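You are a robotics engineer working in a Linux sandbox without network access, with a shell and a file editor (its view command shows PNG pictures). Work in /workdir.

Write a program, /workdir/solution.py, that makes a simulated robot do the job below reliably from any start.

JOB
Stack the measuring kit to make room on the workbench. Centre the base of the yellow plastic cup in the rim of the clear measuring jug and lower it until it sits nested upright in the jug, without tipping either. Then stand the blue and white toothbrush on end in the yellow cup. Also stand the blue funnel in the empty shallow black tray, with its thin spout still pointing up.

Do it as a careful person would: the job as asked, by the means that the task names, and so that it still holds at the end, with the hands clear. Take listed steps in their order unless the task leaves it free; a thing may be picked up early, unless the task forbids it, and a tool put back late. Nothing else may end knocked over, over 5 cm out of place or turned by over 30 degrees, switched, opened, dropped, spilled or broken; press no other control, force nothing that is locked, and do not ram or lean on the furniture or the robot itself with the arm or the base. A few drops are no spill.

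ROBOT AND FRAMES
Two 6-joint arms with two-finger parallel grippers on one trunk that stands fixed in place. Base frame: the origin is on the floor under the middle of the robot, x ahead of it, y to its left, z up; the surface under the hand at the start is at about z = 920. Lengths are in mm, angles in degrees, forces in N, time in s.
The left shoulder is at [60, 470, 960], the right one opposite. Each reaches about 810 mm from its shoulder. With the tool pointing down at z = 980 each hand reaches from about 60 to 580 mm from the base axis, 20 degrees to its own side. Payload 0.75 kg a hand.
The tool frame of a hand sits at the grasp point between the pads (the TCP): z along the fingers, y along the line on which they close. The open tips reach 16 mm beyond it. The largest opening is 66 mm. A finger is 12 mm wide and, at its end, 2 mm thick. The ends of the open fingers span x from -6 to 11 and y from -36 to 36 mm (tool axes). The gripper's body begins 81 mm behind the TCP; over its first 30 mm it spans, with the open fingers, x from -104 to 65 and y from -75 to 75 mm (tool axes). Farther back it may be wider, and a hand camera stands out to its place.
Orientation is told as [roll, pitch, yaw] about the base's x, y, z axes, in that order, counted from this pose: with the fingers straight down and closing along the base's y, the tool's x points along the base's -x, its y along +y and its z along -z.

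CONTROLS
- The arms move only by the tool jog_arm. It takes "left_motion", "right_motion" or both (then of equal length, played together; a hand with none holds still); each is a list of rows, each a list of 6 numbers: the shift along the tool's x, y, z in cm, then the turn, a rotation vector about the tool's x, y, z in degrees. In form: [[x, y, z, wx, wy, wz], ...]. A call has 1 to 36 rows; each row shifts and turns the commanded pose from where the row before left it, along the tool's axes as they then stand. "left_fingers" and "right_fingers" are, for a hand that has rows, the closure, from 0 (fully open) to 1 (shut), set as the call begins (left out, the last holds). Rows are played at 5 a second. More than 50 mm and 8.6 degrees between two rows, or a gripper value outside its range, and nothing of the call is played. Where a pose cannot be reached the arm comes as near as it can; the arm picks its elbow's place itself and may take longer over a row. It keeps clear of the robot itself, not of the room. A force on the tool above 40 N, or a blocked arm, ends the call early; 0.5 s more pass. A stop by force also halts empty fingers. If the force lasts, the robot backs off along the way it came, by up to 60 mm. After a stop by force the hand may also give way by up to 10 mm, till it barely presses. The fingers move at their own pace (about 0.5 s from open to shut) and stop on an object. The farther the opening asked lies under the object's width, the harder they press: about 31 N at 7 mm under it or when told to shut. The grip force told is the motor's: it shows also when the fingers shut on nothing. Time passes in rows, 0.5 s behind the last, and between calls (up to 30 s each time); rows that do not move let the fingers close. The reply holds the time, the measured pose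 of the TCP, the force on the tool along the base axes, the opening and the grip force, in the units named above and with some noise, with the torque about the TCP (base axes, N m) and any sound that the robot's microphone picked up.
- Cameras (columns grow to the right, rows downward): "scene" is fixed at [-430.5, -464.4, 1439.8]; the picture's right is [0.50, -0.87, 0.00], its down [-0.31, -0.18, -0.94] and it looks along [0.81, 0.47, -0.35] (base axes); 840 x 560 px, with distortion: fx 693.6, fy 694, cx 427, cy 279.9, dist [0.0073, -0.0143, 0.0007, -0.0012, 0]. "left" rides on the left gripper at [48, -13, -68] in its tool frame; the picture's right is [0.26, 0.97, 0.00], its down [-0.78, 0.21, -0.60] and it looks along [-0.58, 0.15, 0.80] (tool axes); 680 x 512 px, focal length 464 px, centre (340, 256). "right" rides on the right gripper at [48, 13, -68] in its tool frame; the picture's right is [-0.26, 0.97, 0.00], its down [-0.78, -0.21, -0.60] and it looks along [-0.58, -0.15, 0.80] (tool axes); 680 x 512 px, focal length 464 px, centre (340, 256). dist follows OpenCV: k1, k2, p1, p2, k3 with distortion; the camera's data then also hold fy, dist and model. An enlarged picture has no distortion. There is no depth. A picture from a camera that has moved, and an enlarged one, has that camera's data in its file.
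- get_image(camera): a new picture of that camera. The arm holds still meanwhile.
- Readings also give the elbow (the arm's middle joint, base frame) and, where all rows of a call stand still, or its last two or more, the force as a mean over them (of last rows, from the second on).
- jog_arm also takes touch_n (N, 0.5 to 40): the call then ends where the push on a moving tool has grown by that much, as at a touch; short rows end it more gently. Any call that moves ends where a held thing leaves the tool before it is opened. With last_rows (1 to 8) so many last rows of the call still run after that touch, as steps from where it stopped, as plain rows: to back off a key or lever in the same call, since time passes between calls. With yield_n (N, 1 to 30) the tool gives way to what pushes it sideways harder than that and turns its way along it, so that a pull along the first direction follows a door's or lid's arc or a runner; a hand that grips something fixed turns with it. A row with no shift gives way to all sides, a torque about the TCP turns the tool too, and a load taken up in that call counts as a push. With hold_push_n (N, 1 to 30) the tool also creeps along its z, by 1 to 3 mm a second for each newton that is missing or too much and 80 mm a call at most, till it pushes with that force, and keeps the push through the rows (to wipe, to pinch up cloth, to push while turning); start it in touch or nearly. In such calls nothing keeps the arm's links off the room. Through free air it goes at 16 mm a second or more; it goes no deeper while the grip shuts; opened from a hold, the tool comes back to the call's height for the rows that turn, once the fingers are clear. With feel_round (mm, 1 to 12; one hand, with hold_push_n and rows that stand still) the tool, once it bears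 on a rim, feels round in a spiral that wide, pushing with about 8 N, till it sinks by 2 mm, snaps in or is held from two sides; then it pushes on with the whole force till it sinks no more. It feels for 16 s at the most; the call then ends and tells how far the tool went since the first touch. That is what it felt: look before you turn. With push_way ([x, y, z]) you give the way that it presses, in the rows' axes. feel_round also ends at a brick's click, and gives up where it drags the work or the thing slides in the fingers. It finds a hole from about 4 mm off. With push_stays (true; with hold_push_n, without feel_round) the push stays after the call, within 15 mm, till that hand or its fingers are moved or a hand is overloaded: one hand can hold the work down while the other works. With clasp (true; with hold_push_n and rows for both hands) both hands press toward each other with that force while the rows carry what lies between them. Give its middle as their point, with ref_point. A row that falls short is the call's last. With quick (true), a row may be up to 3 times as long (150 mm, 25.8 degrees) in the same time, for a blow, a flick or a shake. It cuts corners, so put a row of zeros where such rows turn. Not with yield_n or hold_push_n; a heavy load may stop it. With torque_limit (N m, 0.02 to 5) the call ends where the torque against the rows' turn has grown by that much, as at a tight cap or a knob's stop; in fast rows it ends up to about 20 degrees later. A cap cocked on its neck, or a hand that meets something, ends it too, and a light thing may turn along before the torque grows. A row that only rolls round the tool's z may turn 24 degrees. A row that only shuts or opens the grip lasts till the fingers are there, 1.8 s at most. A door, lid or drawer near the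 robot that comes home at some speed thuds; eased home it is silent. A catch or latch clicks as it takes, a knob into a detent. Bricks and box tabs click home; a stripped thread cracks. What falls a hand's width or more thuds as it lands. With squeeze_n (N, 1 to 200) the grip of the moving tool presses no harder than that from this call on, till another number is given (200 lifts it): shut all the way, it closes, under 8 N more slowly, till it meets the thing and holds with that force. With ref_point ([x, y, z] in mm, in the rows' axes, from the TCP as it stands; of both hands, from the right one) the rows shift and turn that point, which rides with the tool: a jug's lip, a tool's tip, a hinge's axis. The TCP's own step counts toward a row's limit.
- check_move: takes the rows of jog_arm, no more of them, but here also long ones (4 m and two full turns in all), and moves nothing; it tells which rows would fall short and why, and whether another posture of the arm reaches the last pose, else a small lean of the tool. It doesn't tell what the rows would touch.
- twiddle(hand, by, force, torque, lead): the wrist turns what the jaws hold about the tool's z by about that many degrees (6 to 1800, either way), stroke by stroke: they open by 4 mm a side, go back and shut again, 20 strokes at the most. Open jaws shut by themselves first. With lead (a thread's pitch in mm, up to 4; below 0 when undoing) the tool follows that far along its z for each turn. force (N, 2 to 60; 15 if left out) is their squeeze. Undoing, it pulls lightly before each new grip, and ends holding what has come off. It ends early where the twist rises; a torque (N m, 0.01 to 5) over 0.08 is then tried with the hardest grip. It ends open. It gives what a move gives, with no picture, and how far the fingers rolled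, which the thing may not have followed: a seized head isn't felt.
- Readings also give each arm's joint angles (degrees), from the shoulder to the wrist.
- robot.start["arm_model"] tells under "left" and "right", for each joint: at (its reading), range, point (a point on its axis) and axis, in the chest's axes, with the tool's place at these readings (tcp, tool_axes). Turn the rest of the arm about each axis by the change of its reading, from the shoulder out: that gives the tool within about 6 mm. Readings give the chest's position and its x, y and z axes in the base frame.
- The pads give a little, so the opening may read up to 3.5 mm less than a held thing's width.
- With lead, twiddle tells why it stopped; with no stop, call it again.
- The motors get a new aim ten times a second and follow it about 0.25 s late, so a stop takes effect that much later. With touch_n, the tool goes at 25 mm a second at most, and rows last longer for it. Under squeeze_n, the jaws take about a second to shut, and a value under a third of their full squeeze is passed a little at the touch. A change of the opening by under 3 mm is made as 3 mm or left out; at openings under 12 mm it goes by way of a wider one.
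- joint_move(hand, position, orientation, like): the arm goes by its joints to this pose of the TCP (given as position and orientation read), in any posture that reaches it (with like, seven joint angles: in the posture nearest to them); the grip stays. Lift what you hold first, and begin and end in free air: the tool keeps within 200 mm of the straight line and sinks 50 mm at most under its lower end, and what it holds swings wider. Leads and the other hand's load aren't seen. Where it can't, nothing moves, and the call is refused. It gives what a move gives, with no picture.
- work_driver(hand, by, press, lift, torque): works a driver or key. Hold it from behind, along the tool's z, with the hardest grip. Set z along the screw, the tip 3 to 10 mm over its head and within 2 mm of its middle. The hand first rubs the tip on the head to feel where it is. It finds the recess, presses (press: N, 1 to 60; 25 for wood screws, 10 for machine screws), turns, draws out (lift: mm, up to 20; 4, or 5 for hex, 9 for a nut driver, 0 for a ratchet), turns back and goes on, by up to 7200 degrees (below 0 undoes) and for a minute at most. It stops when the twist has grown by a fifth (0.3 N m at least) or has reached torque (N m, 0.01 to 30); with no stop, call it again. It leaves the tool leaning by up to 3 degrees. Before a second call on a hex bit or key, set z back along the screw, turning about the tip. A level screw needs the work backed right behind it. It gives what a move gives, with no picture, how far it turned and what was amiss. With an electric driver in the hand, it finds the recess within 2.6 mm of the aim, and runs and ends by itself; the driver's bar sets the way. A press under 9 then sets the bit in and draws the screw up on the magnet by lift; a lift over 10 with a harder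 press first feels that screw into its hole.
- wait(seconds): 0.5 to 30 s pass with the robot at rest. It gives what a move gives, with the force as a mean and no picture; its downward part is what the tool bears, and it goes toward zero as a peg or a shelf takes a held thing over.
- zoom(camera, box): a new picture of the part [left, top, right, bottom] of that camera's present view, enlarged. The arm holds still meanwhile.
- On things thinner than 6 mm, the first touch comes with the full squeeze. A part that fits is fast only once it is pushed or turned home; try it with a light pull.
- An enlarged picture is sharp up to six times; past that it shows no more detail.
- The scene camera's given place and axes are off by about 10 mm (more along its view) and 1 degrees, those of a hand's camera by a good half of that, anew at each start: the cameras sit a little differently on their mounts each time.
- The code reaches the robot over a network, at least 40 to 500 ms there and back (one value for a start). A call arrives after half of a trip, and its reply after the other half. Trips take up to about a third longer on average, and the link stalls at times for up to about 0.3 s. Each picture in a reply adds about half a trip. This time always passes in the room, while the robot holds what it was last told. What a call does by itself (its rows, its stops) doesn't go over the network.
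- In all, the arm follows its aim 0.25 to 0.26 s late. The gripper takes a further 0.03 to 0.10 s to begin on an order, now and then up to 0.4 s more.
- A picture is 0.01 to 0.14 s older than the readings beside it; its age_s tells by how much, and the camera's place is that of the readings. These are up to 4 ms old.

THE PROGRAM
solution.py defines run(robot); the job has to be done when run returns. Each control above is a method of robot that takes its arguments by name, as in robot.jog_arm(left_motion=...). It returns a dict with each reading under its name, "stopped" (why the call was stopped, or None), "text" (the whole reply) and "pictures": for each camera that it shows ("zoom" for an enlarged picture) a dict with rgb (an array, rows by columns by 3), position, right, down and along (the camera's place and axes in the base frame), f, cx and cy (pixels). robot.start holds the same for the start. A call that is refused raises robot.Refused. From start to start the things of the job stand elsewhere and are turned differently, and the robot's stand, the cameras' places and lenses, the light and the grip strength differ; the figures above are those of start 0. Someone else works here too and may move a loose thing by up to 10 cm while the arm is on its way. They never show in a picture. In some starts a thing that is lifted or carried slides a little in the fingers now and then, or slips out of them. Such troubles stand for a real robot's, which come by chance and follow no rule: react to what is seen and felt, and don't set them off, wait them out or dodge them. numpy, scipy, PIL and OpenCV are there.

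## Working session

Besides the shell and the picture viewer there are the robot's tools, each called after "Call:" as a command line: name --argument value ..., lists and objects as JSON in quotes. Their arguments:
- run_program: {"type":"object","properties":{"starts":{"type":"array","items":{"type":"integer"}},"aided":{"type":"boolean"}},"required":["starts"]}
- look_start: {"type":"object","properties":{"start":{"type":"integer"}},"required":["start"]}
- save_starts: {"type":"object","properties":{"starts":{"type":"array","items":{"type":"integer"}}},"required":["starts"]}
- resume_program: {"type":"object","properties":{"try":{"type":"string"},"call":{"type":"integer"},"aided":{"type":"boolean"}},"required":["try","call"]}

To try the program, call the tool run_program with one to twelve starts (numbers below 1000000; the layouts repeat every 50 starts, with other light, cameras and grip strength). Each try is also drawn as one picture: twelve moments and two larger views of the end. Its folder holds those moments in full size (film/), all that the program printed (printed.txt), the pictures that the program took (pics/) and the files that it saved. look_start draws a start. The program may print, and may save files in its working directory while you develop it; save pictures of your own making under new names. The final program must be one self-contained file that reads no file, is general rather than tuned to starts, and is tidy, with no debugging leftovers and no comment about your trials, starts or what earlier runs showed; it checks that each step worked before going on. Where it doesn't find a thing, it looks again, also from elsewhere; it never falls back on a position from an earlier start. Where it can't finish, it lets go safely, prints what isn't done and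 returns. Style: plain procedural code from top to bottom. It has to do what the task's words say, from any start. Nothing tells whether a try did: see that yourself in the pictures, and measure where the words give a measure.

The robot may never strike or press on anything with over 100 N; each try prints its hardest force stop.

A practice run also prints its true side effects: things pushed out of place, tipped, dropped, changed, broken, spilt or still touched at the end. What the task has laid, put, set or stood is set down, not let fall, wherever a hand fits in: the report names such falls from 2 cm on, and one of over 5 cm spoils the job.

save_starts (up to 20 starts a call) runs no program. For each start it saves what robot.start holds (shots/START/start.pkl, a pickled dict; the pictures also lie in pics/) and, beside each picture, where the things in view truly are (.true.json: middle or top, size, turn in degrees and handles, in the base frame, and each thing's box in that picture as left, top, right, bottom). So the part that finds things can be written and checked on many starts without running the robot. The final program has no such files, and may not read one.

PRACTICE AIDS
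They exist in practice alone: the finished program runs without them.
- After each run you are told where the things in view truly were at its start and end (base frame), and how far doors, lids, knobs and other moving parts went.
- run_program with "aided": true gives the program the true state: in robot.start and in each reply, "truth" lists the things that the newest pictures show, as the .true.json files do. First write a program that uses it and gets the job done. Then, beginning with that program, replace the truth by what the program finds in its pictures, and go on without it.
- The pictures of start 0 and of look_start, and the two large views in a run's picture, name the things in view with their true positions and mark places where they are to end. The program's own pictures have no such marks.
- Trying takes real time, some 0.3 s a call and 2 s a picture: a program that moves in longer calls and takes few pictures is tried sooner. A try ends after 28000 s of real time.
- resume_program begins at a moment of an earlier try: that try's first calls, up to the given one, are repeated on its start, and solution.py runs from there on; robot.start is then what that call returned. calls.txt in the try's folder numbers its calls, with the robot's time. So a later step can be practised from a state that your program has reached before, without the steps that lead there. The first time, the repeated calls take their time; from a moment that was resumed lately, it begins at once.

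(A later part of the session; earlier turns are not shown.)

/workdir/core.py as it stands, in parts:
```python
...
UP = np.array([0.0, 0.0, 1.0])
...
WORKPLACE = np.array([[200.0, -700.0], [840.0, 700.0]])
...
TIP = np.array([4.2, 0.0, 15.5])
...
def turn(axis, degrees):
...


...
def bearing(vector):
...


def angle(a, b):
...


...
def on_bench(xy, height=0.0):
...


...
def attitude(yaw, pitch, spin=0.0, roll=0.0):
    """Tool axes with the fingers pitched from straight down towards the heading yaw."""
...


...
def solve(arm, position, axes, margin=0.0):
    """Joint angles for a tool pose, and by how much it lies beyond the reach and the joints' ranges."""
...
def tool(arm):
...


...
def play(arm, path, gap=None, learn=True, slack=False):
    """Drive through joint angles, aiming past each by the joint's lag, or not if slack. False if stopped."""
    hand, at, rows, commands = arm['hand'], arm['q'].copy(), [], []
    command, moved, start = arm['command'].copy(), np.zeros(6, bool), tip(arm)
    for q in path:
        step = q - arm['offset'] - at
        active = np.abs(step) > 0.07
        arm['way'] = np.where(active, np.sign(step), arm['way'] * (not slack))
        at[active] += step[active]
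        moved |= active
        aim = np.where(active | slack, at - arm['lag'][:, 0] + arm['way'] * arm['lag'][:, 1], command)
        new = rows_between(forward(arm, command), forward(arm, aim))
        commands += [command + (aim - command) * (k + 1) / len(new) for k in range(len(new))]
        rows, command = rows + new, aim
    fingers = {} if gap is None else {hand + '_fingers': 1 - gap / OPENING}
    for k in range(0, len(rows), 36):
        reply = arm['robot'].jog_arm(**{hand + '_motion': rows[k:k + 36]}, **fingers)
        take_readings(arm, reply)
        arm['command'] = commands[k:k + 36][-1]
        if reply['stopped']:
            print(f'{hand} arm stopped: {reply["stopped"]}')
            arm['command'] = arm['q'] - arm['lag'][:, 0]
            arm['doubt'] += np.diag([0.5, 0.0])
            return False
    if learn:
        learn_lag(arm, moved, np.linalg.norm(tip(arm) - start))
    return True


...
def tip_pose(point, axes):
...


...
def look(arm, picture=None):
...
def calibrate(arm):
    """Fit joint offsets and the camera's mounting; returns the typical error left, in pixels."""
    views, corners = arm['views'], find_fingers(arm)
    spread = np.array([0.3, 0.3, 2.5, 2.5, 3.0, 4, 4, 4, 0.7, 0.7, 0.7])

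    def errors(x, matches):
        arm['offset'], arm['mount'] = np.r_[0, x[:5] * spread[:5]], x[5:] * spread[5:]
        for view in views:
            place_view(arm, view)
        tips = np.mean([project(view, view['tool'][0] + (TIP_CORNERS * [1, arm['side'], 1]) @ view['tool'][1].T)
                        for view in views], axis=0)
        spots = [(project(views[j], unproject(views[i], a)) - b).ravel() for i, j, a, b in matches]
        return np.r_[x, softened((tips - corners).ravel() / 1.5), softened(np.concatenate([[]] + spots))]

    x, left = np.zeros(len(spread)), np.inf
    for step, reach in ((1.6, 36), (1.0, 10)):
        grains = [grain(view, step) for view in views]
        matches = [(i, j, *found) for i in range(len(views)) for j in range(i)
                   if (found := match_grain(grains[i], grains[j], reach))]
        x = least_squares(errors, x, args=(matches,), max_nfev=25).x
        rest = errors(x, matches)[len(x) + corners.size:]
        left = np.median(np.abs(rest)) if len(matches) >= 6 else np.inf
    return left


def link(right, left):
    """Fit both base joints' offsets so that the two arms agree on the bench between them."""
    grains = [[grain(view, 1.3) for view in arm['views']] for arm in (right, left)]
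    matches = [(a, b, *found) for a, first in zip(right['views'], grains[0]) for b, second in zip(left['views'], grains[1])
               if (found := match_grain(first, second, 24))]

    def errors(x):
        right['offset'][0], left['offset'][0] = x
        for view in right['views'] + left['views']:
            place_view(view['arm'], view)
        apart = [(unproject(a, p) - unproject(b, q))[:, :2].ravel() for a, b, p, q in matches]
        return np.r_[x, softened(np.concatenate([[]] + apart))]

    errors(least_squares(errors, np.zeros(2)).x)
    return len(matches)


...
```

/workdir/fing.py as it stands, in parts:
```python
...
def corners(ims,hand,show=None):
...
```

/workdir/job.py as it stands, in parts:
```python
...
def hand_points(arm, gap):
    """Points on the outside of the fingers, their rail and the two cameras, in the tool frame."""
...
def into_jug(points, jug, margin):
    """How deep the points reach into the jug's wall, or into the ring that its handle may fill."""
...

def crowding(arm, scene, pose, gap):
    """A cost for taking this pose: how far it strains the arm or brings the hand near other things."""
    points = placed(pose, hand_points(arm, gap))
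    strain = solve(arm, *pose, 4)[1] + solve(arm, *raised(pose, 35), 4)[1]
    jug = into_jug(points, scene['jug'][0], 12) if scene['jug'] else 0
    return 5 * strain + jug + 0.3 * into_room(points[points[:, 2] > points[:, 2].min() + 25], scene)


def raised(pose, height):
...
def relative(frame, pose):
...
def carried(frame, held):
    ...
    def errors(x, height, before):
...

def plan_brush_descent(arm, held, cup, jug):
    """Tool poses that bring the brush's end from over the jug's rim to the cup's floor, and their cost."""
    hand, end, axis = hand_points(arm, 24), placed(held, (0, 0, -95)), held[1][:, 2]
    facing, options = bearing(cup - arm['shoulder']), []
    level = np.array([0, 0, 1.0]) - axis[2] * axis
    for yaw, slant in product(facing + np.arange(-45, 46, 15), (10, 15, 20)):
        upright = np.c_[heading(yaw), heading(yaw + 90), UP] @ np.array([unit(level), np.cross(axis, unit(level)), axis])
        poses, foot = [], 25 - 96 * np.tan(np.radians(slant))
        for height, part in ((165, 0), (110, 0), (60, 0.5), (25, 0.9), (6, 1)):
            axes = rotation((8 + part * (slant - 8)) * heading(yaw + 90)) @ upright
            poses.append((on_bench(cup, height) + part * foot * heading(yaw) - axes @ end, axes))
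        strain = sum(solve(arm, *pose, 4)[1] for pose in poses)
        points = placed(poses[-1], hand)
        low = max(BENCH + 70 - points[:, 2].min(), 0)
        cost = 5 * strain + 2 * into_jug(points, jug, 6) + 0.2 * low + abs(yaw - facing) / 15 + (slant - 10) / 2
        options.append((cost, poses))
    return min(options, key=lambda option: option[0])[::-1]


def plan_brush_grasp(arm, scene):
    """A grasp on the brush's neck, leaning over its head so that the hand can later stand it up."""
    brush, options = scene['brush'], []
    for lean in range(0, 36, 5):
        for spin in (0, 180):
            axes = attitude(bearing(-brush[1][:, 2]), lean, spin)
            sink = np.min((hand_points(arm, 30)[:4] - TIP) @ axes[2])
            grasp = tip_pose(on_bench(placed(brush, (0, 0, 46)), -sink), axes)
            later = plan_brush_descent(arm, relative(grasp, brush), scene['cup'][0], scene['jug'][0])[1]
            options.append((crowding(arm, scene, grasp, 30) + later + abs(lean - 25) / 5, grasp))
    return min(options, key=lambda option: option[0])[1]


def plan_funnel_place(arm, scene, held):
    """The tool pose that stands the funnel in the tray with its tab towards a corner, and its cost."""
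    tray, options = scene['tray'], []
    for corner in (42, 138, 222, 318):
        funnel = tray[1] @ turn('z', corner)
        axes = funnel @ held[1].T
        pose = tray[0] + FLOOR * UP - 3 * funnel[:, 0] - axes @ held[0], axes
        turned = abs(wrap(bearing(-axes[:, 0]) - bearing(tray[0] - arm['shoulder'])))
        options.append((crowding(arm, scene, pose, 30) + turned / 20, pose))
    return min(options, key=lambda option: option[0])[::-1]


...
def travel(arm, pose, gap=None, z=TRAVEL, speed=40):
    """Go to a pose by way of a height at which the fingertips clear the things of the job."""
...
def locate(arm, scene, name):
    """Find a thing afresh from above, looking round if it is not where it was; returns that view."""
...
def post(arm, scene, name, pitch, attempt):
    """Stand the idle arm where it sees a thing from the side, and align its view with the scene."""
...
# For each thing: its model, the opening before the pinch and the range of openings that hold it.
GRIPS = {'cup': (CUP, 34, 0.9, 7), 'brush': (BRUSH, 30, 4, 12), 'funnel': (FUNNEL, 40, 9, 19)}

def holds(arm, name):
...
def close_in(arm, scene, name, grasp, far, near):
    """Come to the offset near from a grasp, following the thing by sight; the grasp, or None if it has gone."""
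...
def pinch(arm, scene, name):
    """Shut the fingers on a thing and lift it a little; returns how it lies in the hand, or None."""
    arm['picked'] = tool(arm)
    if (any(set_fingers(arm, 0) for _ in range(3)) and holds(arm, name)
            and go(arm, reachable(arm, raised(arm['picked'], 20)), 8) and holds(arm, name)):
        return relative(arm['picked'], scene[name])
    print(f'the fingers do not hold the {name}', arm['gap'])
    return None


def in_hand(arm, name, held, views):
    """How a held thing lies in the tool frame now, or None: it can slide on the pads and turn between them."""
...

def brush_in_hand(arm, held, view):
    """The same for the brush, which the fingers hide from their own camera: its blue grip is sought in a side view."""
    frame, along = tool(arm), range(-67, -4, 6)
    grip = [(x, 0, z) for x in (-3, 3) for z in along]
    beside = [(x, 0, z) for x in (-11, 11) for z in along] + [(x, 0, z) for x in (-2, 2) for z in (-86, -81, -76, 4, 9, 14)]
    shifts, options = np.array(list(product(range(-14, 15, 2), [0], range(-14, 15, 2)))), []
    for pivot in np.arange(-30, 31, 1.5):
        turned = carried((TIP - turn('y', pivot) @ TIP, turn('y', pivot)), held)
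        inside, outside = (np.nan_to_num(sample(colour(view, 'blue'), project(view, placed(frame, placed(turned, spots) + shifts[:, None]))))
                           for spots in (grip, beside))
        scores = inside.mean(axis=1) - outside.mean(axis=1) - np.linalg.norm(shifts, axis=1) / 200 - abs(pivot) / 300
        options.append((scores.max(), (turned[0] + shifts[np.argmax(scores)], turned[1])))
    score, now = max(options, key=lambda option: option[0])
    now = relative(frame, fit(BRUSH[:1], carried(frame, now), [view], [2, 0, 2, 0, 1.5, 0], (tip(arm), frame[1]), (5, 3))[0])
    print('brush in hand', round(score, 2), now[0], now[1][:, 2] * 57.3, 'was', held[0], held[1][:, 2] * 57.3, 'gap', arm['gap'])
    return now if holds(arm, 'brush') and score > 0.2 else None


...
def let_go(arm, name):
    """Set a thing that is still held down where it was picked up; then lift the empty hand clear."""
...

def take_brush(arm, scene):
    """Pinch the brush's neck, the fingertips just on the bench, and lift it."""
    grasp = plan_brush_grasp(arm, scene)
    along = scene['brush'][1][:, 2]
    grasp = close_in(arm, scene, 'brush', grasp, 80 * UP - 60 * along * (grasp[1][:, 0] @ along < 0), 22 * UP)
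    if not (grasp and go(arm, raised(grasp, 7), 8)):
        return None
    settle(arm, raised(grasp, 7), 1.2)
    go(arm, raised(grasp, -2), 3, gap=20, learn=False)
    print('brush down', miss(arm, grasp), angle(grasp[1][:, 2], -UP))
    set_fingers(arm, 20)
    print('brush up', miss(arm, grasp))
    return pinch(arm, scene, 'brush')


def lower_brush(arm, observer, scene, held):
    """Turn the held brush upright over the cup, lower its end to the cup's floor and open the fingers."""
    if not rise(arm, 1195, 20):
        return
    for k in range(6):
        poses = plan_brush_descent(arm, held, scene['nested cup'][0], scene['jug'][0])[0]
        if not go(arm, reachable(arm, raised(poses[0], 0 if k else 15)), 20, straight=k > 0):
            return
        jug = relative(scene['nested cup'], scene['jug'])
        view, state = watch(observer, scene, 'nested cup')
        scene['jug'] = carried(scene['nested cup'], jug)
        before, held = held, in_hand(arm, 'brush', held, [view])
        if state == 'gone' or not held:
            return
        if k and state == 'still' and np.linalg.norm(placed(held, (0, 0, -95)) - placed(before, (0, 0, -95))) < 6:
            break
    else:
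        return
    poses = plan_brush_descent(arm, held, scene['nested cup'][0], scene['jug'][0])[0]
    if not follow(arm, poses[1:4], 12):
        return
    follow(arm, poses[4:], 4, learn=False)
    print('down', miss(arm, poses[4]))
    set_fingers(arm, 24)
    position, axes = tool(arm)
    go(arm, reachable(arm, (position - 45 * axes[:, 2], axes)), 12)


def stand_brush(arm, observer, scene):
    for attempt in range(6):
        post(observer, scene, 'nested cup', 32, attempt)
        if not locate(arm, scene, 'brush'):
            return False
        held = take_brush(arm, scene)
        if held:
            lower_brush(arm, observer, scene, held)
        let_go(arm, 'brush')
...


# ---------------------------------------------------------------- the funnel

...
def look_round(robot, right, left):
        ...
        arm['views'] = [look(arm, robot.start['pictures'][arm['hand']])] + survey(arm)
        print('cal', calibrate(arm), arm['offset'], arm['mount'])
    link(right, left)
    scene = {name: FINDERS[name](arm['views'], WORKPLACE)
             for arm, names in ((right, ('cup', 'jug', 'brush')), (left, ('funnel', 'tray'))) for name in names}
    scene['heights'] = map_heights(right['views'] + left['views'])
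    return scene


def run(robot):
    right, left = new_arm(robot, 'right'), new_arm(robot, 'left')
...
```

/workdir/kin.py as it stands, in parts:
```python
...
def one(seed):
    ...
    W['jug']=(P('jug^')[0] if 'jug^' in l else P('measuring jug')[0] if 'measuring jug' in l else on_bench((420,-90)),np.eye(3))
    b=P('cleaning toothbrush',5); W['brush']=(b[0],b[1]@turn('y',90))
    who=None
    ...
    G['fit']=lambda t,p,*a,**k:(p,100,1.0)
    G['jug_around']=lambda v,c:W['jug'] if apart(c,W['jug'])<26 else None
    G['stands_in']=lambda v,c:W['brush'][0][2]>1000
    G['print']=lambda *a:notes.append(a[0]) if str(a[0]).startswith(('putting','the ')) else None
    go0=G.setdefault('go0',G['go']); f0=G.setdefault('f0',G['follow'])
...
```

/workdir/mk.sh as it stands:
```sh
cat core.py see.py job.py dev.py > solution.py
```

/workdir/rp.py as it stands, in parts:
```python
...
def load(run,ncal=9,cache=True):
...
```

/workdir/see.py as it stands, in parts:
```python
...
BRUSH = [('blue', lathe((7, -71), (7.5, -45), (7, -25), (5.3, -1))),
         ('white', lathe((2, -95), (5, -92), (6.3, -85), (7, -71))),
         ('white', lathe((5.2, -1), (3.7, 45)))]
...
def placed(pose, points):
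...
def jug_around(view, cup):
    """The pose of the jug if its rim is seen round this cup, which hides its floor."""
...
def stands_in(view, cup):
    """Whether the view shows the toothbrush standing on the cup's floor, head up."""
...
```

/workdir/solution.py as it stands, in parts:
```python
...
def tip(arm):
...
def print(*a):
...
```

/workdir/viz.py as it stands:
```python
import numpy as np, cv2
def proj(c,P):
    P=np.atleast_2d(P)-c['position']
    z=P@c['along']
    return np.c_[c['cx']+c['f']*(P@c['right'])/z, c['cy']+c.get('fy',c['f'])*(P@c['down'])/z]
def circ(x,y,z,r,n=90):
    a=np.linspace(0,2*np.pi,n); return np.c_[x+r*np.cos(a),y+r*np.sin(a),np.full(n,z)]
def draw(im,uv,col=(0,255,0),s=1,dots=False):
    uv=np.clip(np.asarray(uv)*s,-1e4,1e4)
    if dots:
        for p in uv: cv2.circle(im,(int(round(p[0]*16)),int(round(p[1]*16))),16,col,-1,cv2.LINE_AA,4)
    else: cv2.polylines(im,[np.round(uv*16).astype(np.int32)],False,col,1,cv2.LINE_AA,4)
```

```bash
cd /workdir && cp job.py job_v2.py && cp core.py core_v2.py && cp see.py see_v2.py && python - <<'EOF'
import re
def sub(s,a,b):
    assert s.count(a)==1,(s.count(a),a); return s.replace(a,b)
s=open('job.py').read()
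s=sub(s,'''def plan_brush_descent(arm, held, cup, jug):
    """Tool poses that bring the brush's end from over the jug's rim to the cup's floor, and their cost."""
    hand, end, axis = hand_points(arm, 24), placed(held, (0, 0, -95)), held[1][:, 2]
    facing, options = bearing(cup - arm['shoulder']), []
''','''def plan_brush_descent(arm, scene, held, start):
    """Tool poses that bring the brush's end from over the jug's rim to the cup's floor, and their cost."""
    hand, end, axis = hand_points(arm, 24), placed(held, (0, 0, -95)), held[1][:, 2]
    cup, jug, q = scene['nested cup'][0], scene['jug'][0], solve(arm, *start)[0]
    facing, options = bearing(cup - arm['shoulder']), []
''')
s=sub(s,'''        cost = 5 * strain + 2 * into_jug(points, jug, 6) + 0.2 * low + abs(yaw - facing) / 15 + (slant - 10) / 2
        options.append((cost, poses))
''','''        swing = np.abs(solve(arm, *poses[0])[0] - q).max()
        awkward = abs(yaw - facing) / 15 + (slant - 10) / 2 + swing / 60
        options.append((5 * strain + 2 * into_jug(points, jug, 6) + 0.2 * low + awkward, poses))
''')
a=s.index('def plan_brush_grasp'); b=s.index('def plan_funnel_place')
s=s[:a]+'''def astride(arm, brush, lean, spin, along):
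    """The tool pose with the fingertips on the bench on either side of a spot along the brush."""
    axes = attitude(bearing(-brush[1][:, 2]), lean, spin)
    sink = np.min((hand_points(arm, 30)[:4] - TIP) @ axes[2])
    return tip_pose(on_bench(placed(brush, (0, 0, along)), -sink), axes)


def plan_brush_grasp(arm, scene, brush):
    """A grasp on the brush's neck, leaning over its head so that the hand can stand it up, and its cost."""
    options = []
    for lean, spin in product(range(0, 36, 5), (0, 180)):
        grasp = astride(arm, brush, lean, spin, 46)
        later = plan_brush_descent(arm, scene, relative(grasp, brush), grasp)[1]
        options.append((crowding(arm, scene, grasp, 30) + later + abs(lean - 25) / 5, grasp))
    return min(options, key=lambda option: option[0])[::-1]


def plan_brush_fetch(arm, scene):
    """Any grasp on a brush that lies awkwardly, the pose that lays it where it first lay, and their cost."""
    options = []
    for flip in (0, 180):
        home = scene['brush at first'][0], turn('z', flip) @ scene['brush at first'][1]
        later = plan_brush_grasp(arm, scene, home)[1]
        for way in product(range(-50, 51, 10), (0, 180), (-55, -20, 46)):
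            grasp, place = astride(arm, scene['brush'], *way), astride(arm, home, *way)
            cost = crowding(arm, scene, grasp, 30) + crowding(arm, scene, place, 30) + later + abs(way[0]) / 15
            options.append((grasp, place, cost))
    return min(options, key=lambda option: option[2])


'''+s[b:]
s=sub(s,"'brush': (BRUSH, 30, 4, 12)","'brush': (BRUSH, 30, 4, 18)")
s=sub(s,'''def take_brush(arm, scene):
    """Pinch the brush's neck, the fingertips just on the bench, and lift it."""
    grasp = plan_brush_grasp(arm, scene)
    along = scene['brush'][1][:, 2]
    grasp = close_in(arm, scene, 'brush', grasp, 80 * UP - 60 * along * (grasp[1][:, 0] @ along < 0), 22 * UP)
''','''def take_brush(arm, scene, grasp):
    """Pinch the brush, the fingertips just on the bench, and lift it; returns how it lies in the hand, or None."""
    along = scene['brush'][1][:, 2]
    aside = ((scene['brush'][0] - placed(grasp, TIP)) @ along - 14) * (grasp[1][:, 0] @ along < 0)
    grasp = close_in(arm, scene, 'brush', grasp, 80 * UP + min(aside, 0) * along, 22 * UP)
''')
s=sub(s,"plan_brush_descent(arm, held, scene['nested cup'][0], scene['jug'][0])[0]\n        if not go","plan_brush_descent(arm, scene, held, tool(arm))[0]\n        if not go")
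s=sub(s,"plan_brush_descent(arm, held, scene['nested cup'][0], scene['jug'][0])[0]\n    if not follow","plan_brush_descent(arm, scene, held, tool(arm))[0]\n    if not follow")
s=sub(s,"in_hand(arm, 'brush', held, [view])","brush_in_hand(arm, held, view)")
a=s.index('def stand_brush'); b=s.index('# ---------------------------------------------------------------- the funnel')
s=s[:a]+'''def fetch_brush(arm, scene, grasp, place):
    """Lay the brush down at a place from which it can be stood up."""
    held = take_brush(arm, scene, grasp)
    if held and travel(arm, raised(place, 30), speed=25):
        arm['picked'], scene['brush'] = place, carried(place, held)
    let_go(arm, 'brush')


def stand_brush(arm, observer, scene):
    for attempt in range(9):
        post(observer, scene, 'nested cup', 32, attempt)
        if not locate(arm, scene, 'brush'):
            return False
        scene.setdefault('brush at first', scene['brush'])
        grasp, cost = plan_brush_grasp(arm, scene, scene['brush'])
        fetch = cost > 20 and plan_brush_fetch(arm, scene)
        print('brush cost', cost, fetch and fetch[2])  #D
        if fetch and fetch[2] < cost - 10:
            fetch_brush(arm, scene, *fetch[:2])
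            continue
        held = take_brush(arm, scene, grasp)
        if held:
            lower_brush(arm, observer, scene, held)
        let_go(arm, 'brush')
        view = held and locate(arm, scene, 'nested cup')
        if view and any(stands_in(seen, scene['nested cup']) for seen in (view, look(observer))):
            note_height(scene, scene['jug'], 80, 200)
            return True
        scene['jug'] = view and jug_around(view, scene['nested cup']) or scene['jug']
    return False


'''+s[b:]
s=sub(s,'''def crowding(''','''def note_height(scene, thing, radius, height):
    cell = (thing[0][:2] - WORKPLACE[0])[::-1] / 5
    cv2.circle(scene['heights'], (int(cell[0]), int(cell[1])), radius // 5, height, -1)


def crowding(''')
s=sub(s,'''        print('cal', calibrate(arm), arm['offset'], arm['mount'])
''','''        calibrate(arm)
        print('cal', arm['offset'], arm['mount'])  #D
''')
s=sub(s,'''    return scene


def run''','''    if scene['cup']:
        note_height(scene, scene['cup'], 55, 0)
    return scene


def run''')
s=sub(s,"print(f'the fingers do not hold the {name}', arm['gap'])","print(f'the fingers do not hold the {name}')\n    print('gap', arm['gap'])  #D")
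s=re.sub(r"(?m)^(\s*print\('(post|watch|close|in hand|brush in hand|peek|down|brush down|brush up|in tray)',.*\))$",r"\1  #D",s)
open('job.py','w').write(s)

s=open('see.py').read()
s=re.sub(r"(?m)^(\s*print\('(stands)',.*\))$",r"\1  #D",s)
open('see.py','w').write(s)

s=open('core.py').read()
s=sub(s,'''        reply = arm['robot'].jog_arm(**{hand + '_motion': rows[k:k + 36]}, **fingers)
''','''        try:
            reply = arm['robot'].jog_arm(**{hand + '_motion': rows[k:k + 36]}, **fingers)
        except arm['robot'].Refused as reason:
            print(f'{hand} arm refused: {reason}')
            return False
''')
s=sub(s,'''    errors(least_squares(errors, np.zeros(2)).x)
    return len(matches)
''','''    errors(least_squares(errors, np.zeros(2)).x)
''')
s=sub(s,'''"""Fit joint offsets and the camera's mounting; returns the typical error left, in pixels."""''','''"""Fit the joints' offsets and the camera's mounting so that the views agree on the bench and the fingertips."""''')
s=sub(s,"x, left = np.zeros(len(spread)), np.inf","x = np.zeros(len(spread))")
s=sub(s,'''        rest = errors(x, matches)[len(x) + corners.size:]
        left = np.median(np.abs(rest)) if len(matches) >= 6 else np.inf
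    return left
''','''        errors(x, matches)
''')
open('core.py','w').write(s)
EOF
cat > final.sh <<'EOF'
cat core.py see.py job.py | grep -v '#D$' > solution.py
python -c "import ast;ast.parse(open('solution.py').read())" && grep -n "print(" solution.py
EOF
sed -i "s/W\['brush'\]=(b\[0\],b\[1\]@turn('y',90))/W['brush']=(b[0],b[1]@turn('y',90))/; s/    G\['jug_around'\]=/    G['brush_in_hand']=lambda a,h,v:h\n    G['jug_around']=/; s/startswith(('putting','the '))/startswith(('putting','the ')) or (a[0]=='brush cost' and a[1]>15 and notes.append('cost%d'%a[1]))/" kin.py && sh final.sh && python kin.py 0 140 | cut -c1-250 | head -40
```

```text
190:            print(f'{hand} arm refused: {reason}')
195:            print(f'{hand} arm stopped: {reply["stopped"]}')
892:            print(f'looking round for the {name}')
923:    print(f'the {name} is not where it was')
954:    print(f'the {name} is not where it was')
964:    print(f'the fingers do not hold the {name}')
1013:        print(f'putting the {name} back')
1254:        print(('done: ' if worked else 'NOT done: ') + step)
2 None None [True, True, True] ['off10', 'cost26', 'putting the brush back'] {'cup-jug': (7, 'go<pinch<take_cup')}
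15 None None [True, True, True] ['off4', 'cost28', 'putting the brush back'] {}
16 None None [True, True, True] ['off4', 'cost24', 'putting the brush back'] {}
22 brush [ 571. -136.] [True, True, True] ['off10'] {'cup-jug': (7, 'go<pinch<take_cup')}
35 brush [ 413. -128.] [True, True, True] ['off4', 'cost23', 'putting the brush back'] {}
36 brush [ 553. -206.] [True, True, True] ['off4', 'cost25', 'putting the brush back'] {}
42 funnel [503. 126.] [True, True, True] ['off10', 'cost21', 'putting the brush back'] {'cup-jug': (7, 'go<pinch<take_cup')}
55 funnel [469. 107.] [True, True, True] ['off4', 'cost28', 'putting the brush back'] {}
56 funnel [527. 105.] [True, True, True] ['off4', 'cost24', 'putting the brush back'] {}
62 cup [ 553. -146.] [True, True, True] ['off10', 'cost18'] {'cup-jug': (15, 'go<pinch<take_cup')}
75 cup [ 391. -140.] [True, True, True] ['off5', 'cost28', 'putting the brush back'] {}
76 cup [ 527. -212.] [True, True, True] ['off7', 'cost26', 'putting the brush back'] {}
82 jug [ 620. -155.] [True, True, True] ['off8', 'cost18'] {'hand-jug': (8, 'follow<lower_cup<nest_cup')}
87 jug [ 372. -184.] [True, True, True] ['off10'] {'cup-jug': (3, '<genexpr><pinch<take_cup')}
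88 jug [ 404. -144.] [True, True, True] ['off4', 'cost31', 'putting the brush back'] {}
95 jug [ 460. -180.] [True, True, True] ['off4', 'cost35', 'putting the brush back'] {}
102 tray [455. 100.] [True, True, True] ['off10'] {'cup-jug': (7, 'go<pinch<take_cup')}
115 tray [402.  59.] [True, True, True] ['off4', 'cost28', 'putting the brush back'] {}
116 tray [568.  69.] [True, True, True] ['off4', 'cost24', 'putting the brush back'] {}
132 cup [394. -94.] [True, True, True] ['off4'] {'cup-jug': (6, '<genexpr><pinch<take_cup')}
135 cup [ 392. -140.] [True, True, True] ['off4', 'cost28', 'putting the brush back'] {}
136 cup [ 530. -212.] [True, True, True] ['off4', 'cost24', 'putting the brush back'] {}
```

```bash
cd /workdir && cat > cc.py <<'EOF'
from rp import *
exec(open('job.py').read())
LAY=pickle.load(open('layouts.pkl','rb'))
A0,V0=load('010_start0'); arm=A0['right']; arm['offset']=np.zeros(6)
for k in range(20):
    l=LAY[k]
    def P(n,z=0): t=l[n]; return on_bench(t.get('centre',t.get('top')),z),turn('z',t['yaw'])
    jug=(P('jug^')[0] if 'jug^' in l else P('measuring jug')[0],np.eye(3))
    b=P('cleaning toothbrush',5); b=(b[0],b[1]@turn('y',90))
    scene={'jug':jug,'nested cup':jug,'heights':np.zeros((128,280),np.float32)}
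    g,c=plan_brush_grasp(arm,scene,b); poses,later=plan_brush_descent(arm,scene,relative(g,b),g)
    print(k,b[0][:2],l['cleaning toothbrush']['yaw'],jug[0][:2],'cost %.0f crowd %.0f later %.0f lean %.0f'%(c,crowding(arm,scene,g,30),later,angle(g[1][:,2],-UP)),solve(arm,*g)[0].round(),solve(arm,*poses[0])[0].round(),'into',round(into_jug(placed(poses[-1],hand_points(arm,24)),jug[0],6)))
EOF
python cc.py
```

```text
0 [ 332. -357.] 171.0 [411. -86.] cost 2 crowd 0 later 2 lean 25 [ 44. -25. 142. -26.  50.  67.] [ 41.   4.  70.  23.  53. 154.] into 0
1 [ 309. -407.] -97.0 [439. -89.] cost 2 crowd 0 later 2 lean 25 [ -17.  -15.  134.   27.   68. -111.] [  51.    7.   65.  -22.   54. -155.] into 0
2 [ 454. -350.] 7.0 [ 563. -148.] cost 13 crowd 4 later 9 lean 25 [ 14.  44.  49.   3. 111.   8.] [33. 23. 41.  0. 59. -0.] into 2
3 [ 313. -267.] -120.0 [357. -50.] cost 3 crowd 0 later 3 lean 25 [ 25. -22. 140.  21.  43. -48.] [  61.    3.   72.  -23.   53. -154.] into 0
4 [ 319. -426.] 173.0 [409. -88.] cost 3 crowd 0 later 3 lean 25 [ 25. -38. 150. -18.  48.  42.] [ 41.   3.  71.  23.  53. 154.] into 0
5 [ 353. -371.] 134.0 [398. -65.] cost 2 crowd 0 later 2 lean 25 [ 44.  -8. 127. -28.  64. 103.] [ 44.   5.  68.  22.  53. 154.] into 0
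6 [ 412. -394.] -172.0 [364. -76.] cost 3 crowd 0 later 3 lean 25 [ 15. -18. 137.  -5.  36.  10.] [ 45.  -1.  76.  23.  52. 153.] into 0
7 [ 385. -423.] -159.0 [ 356. -109.] cost 3 crowd 0 later 3 lean 25 [ -0. -24. 141.  14.  40. -30.] [  58.   -7.   83.  -24.   52. -152.] into 0Traceback (most recent call last):
  File "/workdir/cc.py", line 8, in <module>
    jug=(P('jug^')[0] if 'jug^' in l else P('measuring jug')[0],np.eye(3))
                                          ~^^^^^^^^^^^^^^^^^
  File "/workdir/cc.py", line 7, in P
    def P(n,z=0): t=l[n]; return on_bench(t.get('centre',t.get('top')),z),turn('z',t['yaw'])
                    ~^^^
KeyError: 'measuring jug'
```

```bash
cd /workdir && sed -i "s/else P('measuring jug')\[0\],np.eye(3))/else P('measuring jug')[0] if 'measuring jug' in l else on_bench((420,-90)),np.eye(3))/; s/for k in range(20):/for k in [2,2,2,2,15,15,15,15,16,16,16,16]+list(range(8,20)):\n    arm['offset']=np.r_[0,np.random.normal(0,[.3,.3,2,2,2])]/" cc.py && python cc.py
```

```text
2 [ 454. -350.] 7.0 [ 563. -148.] cost 18 crowd 1 later 15 lean 15 [15. 35. 64.  2. 96.  8.] [33. 15. 60. -0. 38. -0.] into 5
2 [ 454. -350.] 7.0 [ 563. -148.] cost 13 crowd 4 later 9 lean 25 [ 14.  44.  49.   3. 111.   8.] [33. 23. 41.  0. 59. -0.] into 2
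2 [ 454. -350.] 7.0 [ 563. -148.] cost 18 crowd 1 later 15 lean 15 [15. 35. 64.  2. 96.  8.] [33. 15. 60. -0. 38. -0.] into 5
2 [ 454. -350.] 7.0 [ 563. -148.] cost 13 crowd 4 later 9 lean 25 [ 14.  44.  49.   3. 111.   8.] [33. 23. 41.  0. 59. -0.] into 2
15 [ 391. -366.] 99.0 [ 396. -141.] cost 26 crowd 17 later 8 lean 15 [ 32.   8. 106. -14.  73. 118.] [ 36. -10.  93.  37.  38. 140.] into 0
15 [ 391. -366.] 99.0 [ 396. -141.] cost 26 crowd 17 later 8 lean 15 [ 32.   8. 106. -14.  73. 118.] [ 36. -10.  93.  37.  38. 140.] into 0
15 [ 391. -366.] 99.0 [ 396. -141.] cost 26 crowd 17 later 8 lean 15 [ 32.   8. 106. -14.  73. 118.] [ 36. -10.  93.  37.  38. 140.] into 0
15 [ 391. -366.] 99.0 [ 396. -141.] cost 26 crowd 17 later 8 lean 15 [ 32.   8. 106. -14.  73. 118.] [ 36. -10.  93.  37.  38. 140.] into 0
16 [ 464. -426.] 34.0 [ 534. -214.] cost 23 crowd 13 later 8 lean 15 [ 12.  30.  72.  -6.  92. 158.] [ 21.   3.  78.  34.  39. 144.] into 0
16 [ 464. -426.] 34.0 [ 534. -214.] cost 23 crowd 13 later 8 lean 15 [ 12.  30.  72.  -6.  92. 158.] [ 21.   3.  78.  34.  39. 144.] into 0
16 [ 464. -426.] 34.0 [ 534. -214.] cost 23 crowd 13 later 8 lean 15 [ 12.  30.  72.  -6.  92. 158.] [ 21.   3.  78.  34.  39. 144.] into 0
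16 [ 464. -426.] 34.0 [ 534. -214.] cost 23 crowd 13 later 8 lean 15 [ 12.  30.  72.  -6.  92. 158.] [ 21.   3.  78.  34.  39. 144.] into 0
8 [ 342. -338.] 114.0 [420. -90.] cost 2 crowd 0 later 2 lean 25 [ 48.   3. 115. -24.  75. 123.] [ 40.   4.  69.  22.  53. 154.] into 0
9 [ 307. -276.] -40.0 [409. -45.] cost 2 crowd 0 later 2 lean 25 [  17.    7.  109.   21.   79. -130.] [  57.   10.   62.  -22.   55. -155.] into 0
10 [ 383. -394.] -139.0 [ 389. -124.] cost 3 crowd 0 later 3 lean 25 [ -3. -19. 138.  24.  45. -59.] [  54.   -5.   81.  -24.   52. -152.] into 0
11 [ 326. -345.] -71.0 [343. -91.] cost 2 crowd 0 later 2 lean 25 [  -0.   -3.  121.   25.   72. -119.] [  61.   -6.   81.  -24.   52. -152.] into 0
12 [ 402. -393.] 173.0 [399. -94.] cost 3 crowd 0 later 3 lean 25 [ 24. -18. 136. -19.  41.  43.] [ 41.   1.  74.  23.  53. 153.] into 0
13 [ 370. -320.] -54.0 [ 427. -103.] cost 2 crowd 0 later 2 lean 25 [   6.   11.  103.   22.   80. -126.] [  52.    3.   71.  -23.   53. -154.] into 0
14 [ 328. -365.] -163.0 [407. -71.] cost 3 crowd 0 later 3 lean 25 [ 25. -34. 148.  -5.  41.  11.] [ 43.   6.  68.  22.  54. 154.] into 0
15 [ 391. -366.] 99.0 [ 396. -141.] cost 26 crowd 17 later 8 lean 15 [ 32.   8. 106. -14.  73. 118.] [ 36. -10.  93.  37.  38. 140.] into 0
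16 [ 464. -426.] 34.0 [ 534. -214.] cost 23 crowd 13 later 8 lean 15 [ 12.  30.  72.  -6.  92. 158.] [ 21.   3.  78.  34.  39. 144.] into 0
17 [ 309. -310.] -57.0 [395.  -9.] cost 2 crowd 0 later 2 lean 25 [   9.    0.  118.   24.   74. -123.] [  60.   15.   55.  -21.   57. -157.] into 0
18 [ 340. -397.] -156.0 [427. -71.] cost 3 crowd 0 later 3 lean 25 [  7. -33. 148.  11.  42. -24.] [  54.    8.   64.  -22.   54. -155.] into 0
19 [ 396. -389.] 171.0 [420. -90.] cost 3 crowd 0 later 3 lean 25 [ 27. -18. 137. -21.  42.  49.] [ 40.   4.  69.  22.  53. 154.] into 0
```

```bash
cd /workdir && sed -i "s/fetch = cost > 20 and/fetch = cost > 30 and/; s/fetch\[2\] < cost - 10/fetch[2] < cost - 12/" job.py && cat > sab.py <<'EOF'

# ---- test only: let the held thing go at a random moment of its carry
_play, _pinch = play, pinch
_rng = np.random.default_rng()
SAB = dict([('cup', _rng.integers(1, 55)) if _rng.random() < P_CUP else ('brush', _rng.integers(1, 58))], funnel=_rng.integers(1, 26))
HOLD = {}
def pinch(arm, scene, name):
    HOLD[arm['hand']] = None
    held = _pinch(arm, scene, name); HOLD[arm['hand']] = held and name
    return held
def play(arm, path, gap=None, learn=True, slack=False):
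    name = HOLD.get(arm['hand'])
    if name in SAB and gap is None and holds(arm, name):
        SAB[name] -= len(path)
        if SAB[name] < 0:
            _play(arm, path[:max(len(path) + SAB.pop(name), 1)])
            print('SABOTAGE', name, tip(arm))
            q = [arm['q'] + arm['offset']] * 5
            _play(arm, q, arm['gap'] + 10, False, True); _play(arm, q, 0, False, True)
            return False
    return _play(arm, path, gap, learn, slack)
EOF
sh mk.sh && echo "P_CUP = 0.5" >> solution.py && cat sab.py >> solution.py && python -c "import ast;ast.parse(open('/workdir/solution.py').read())"
```

```text
(no output)
```

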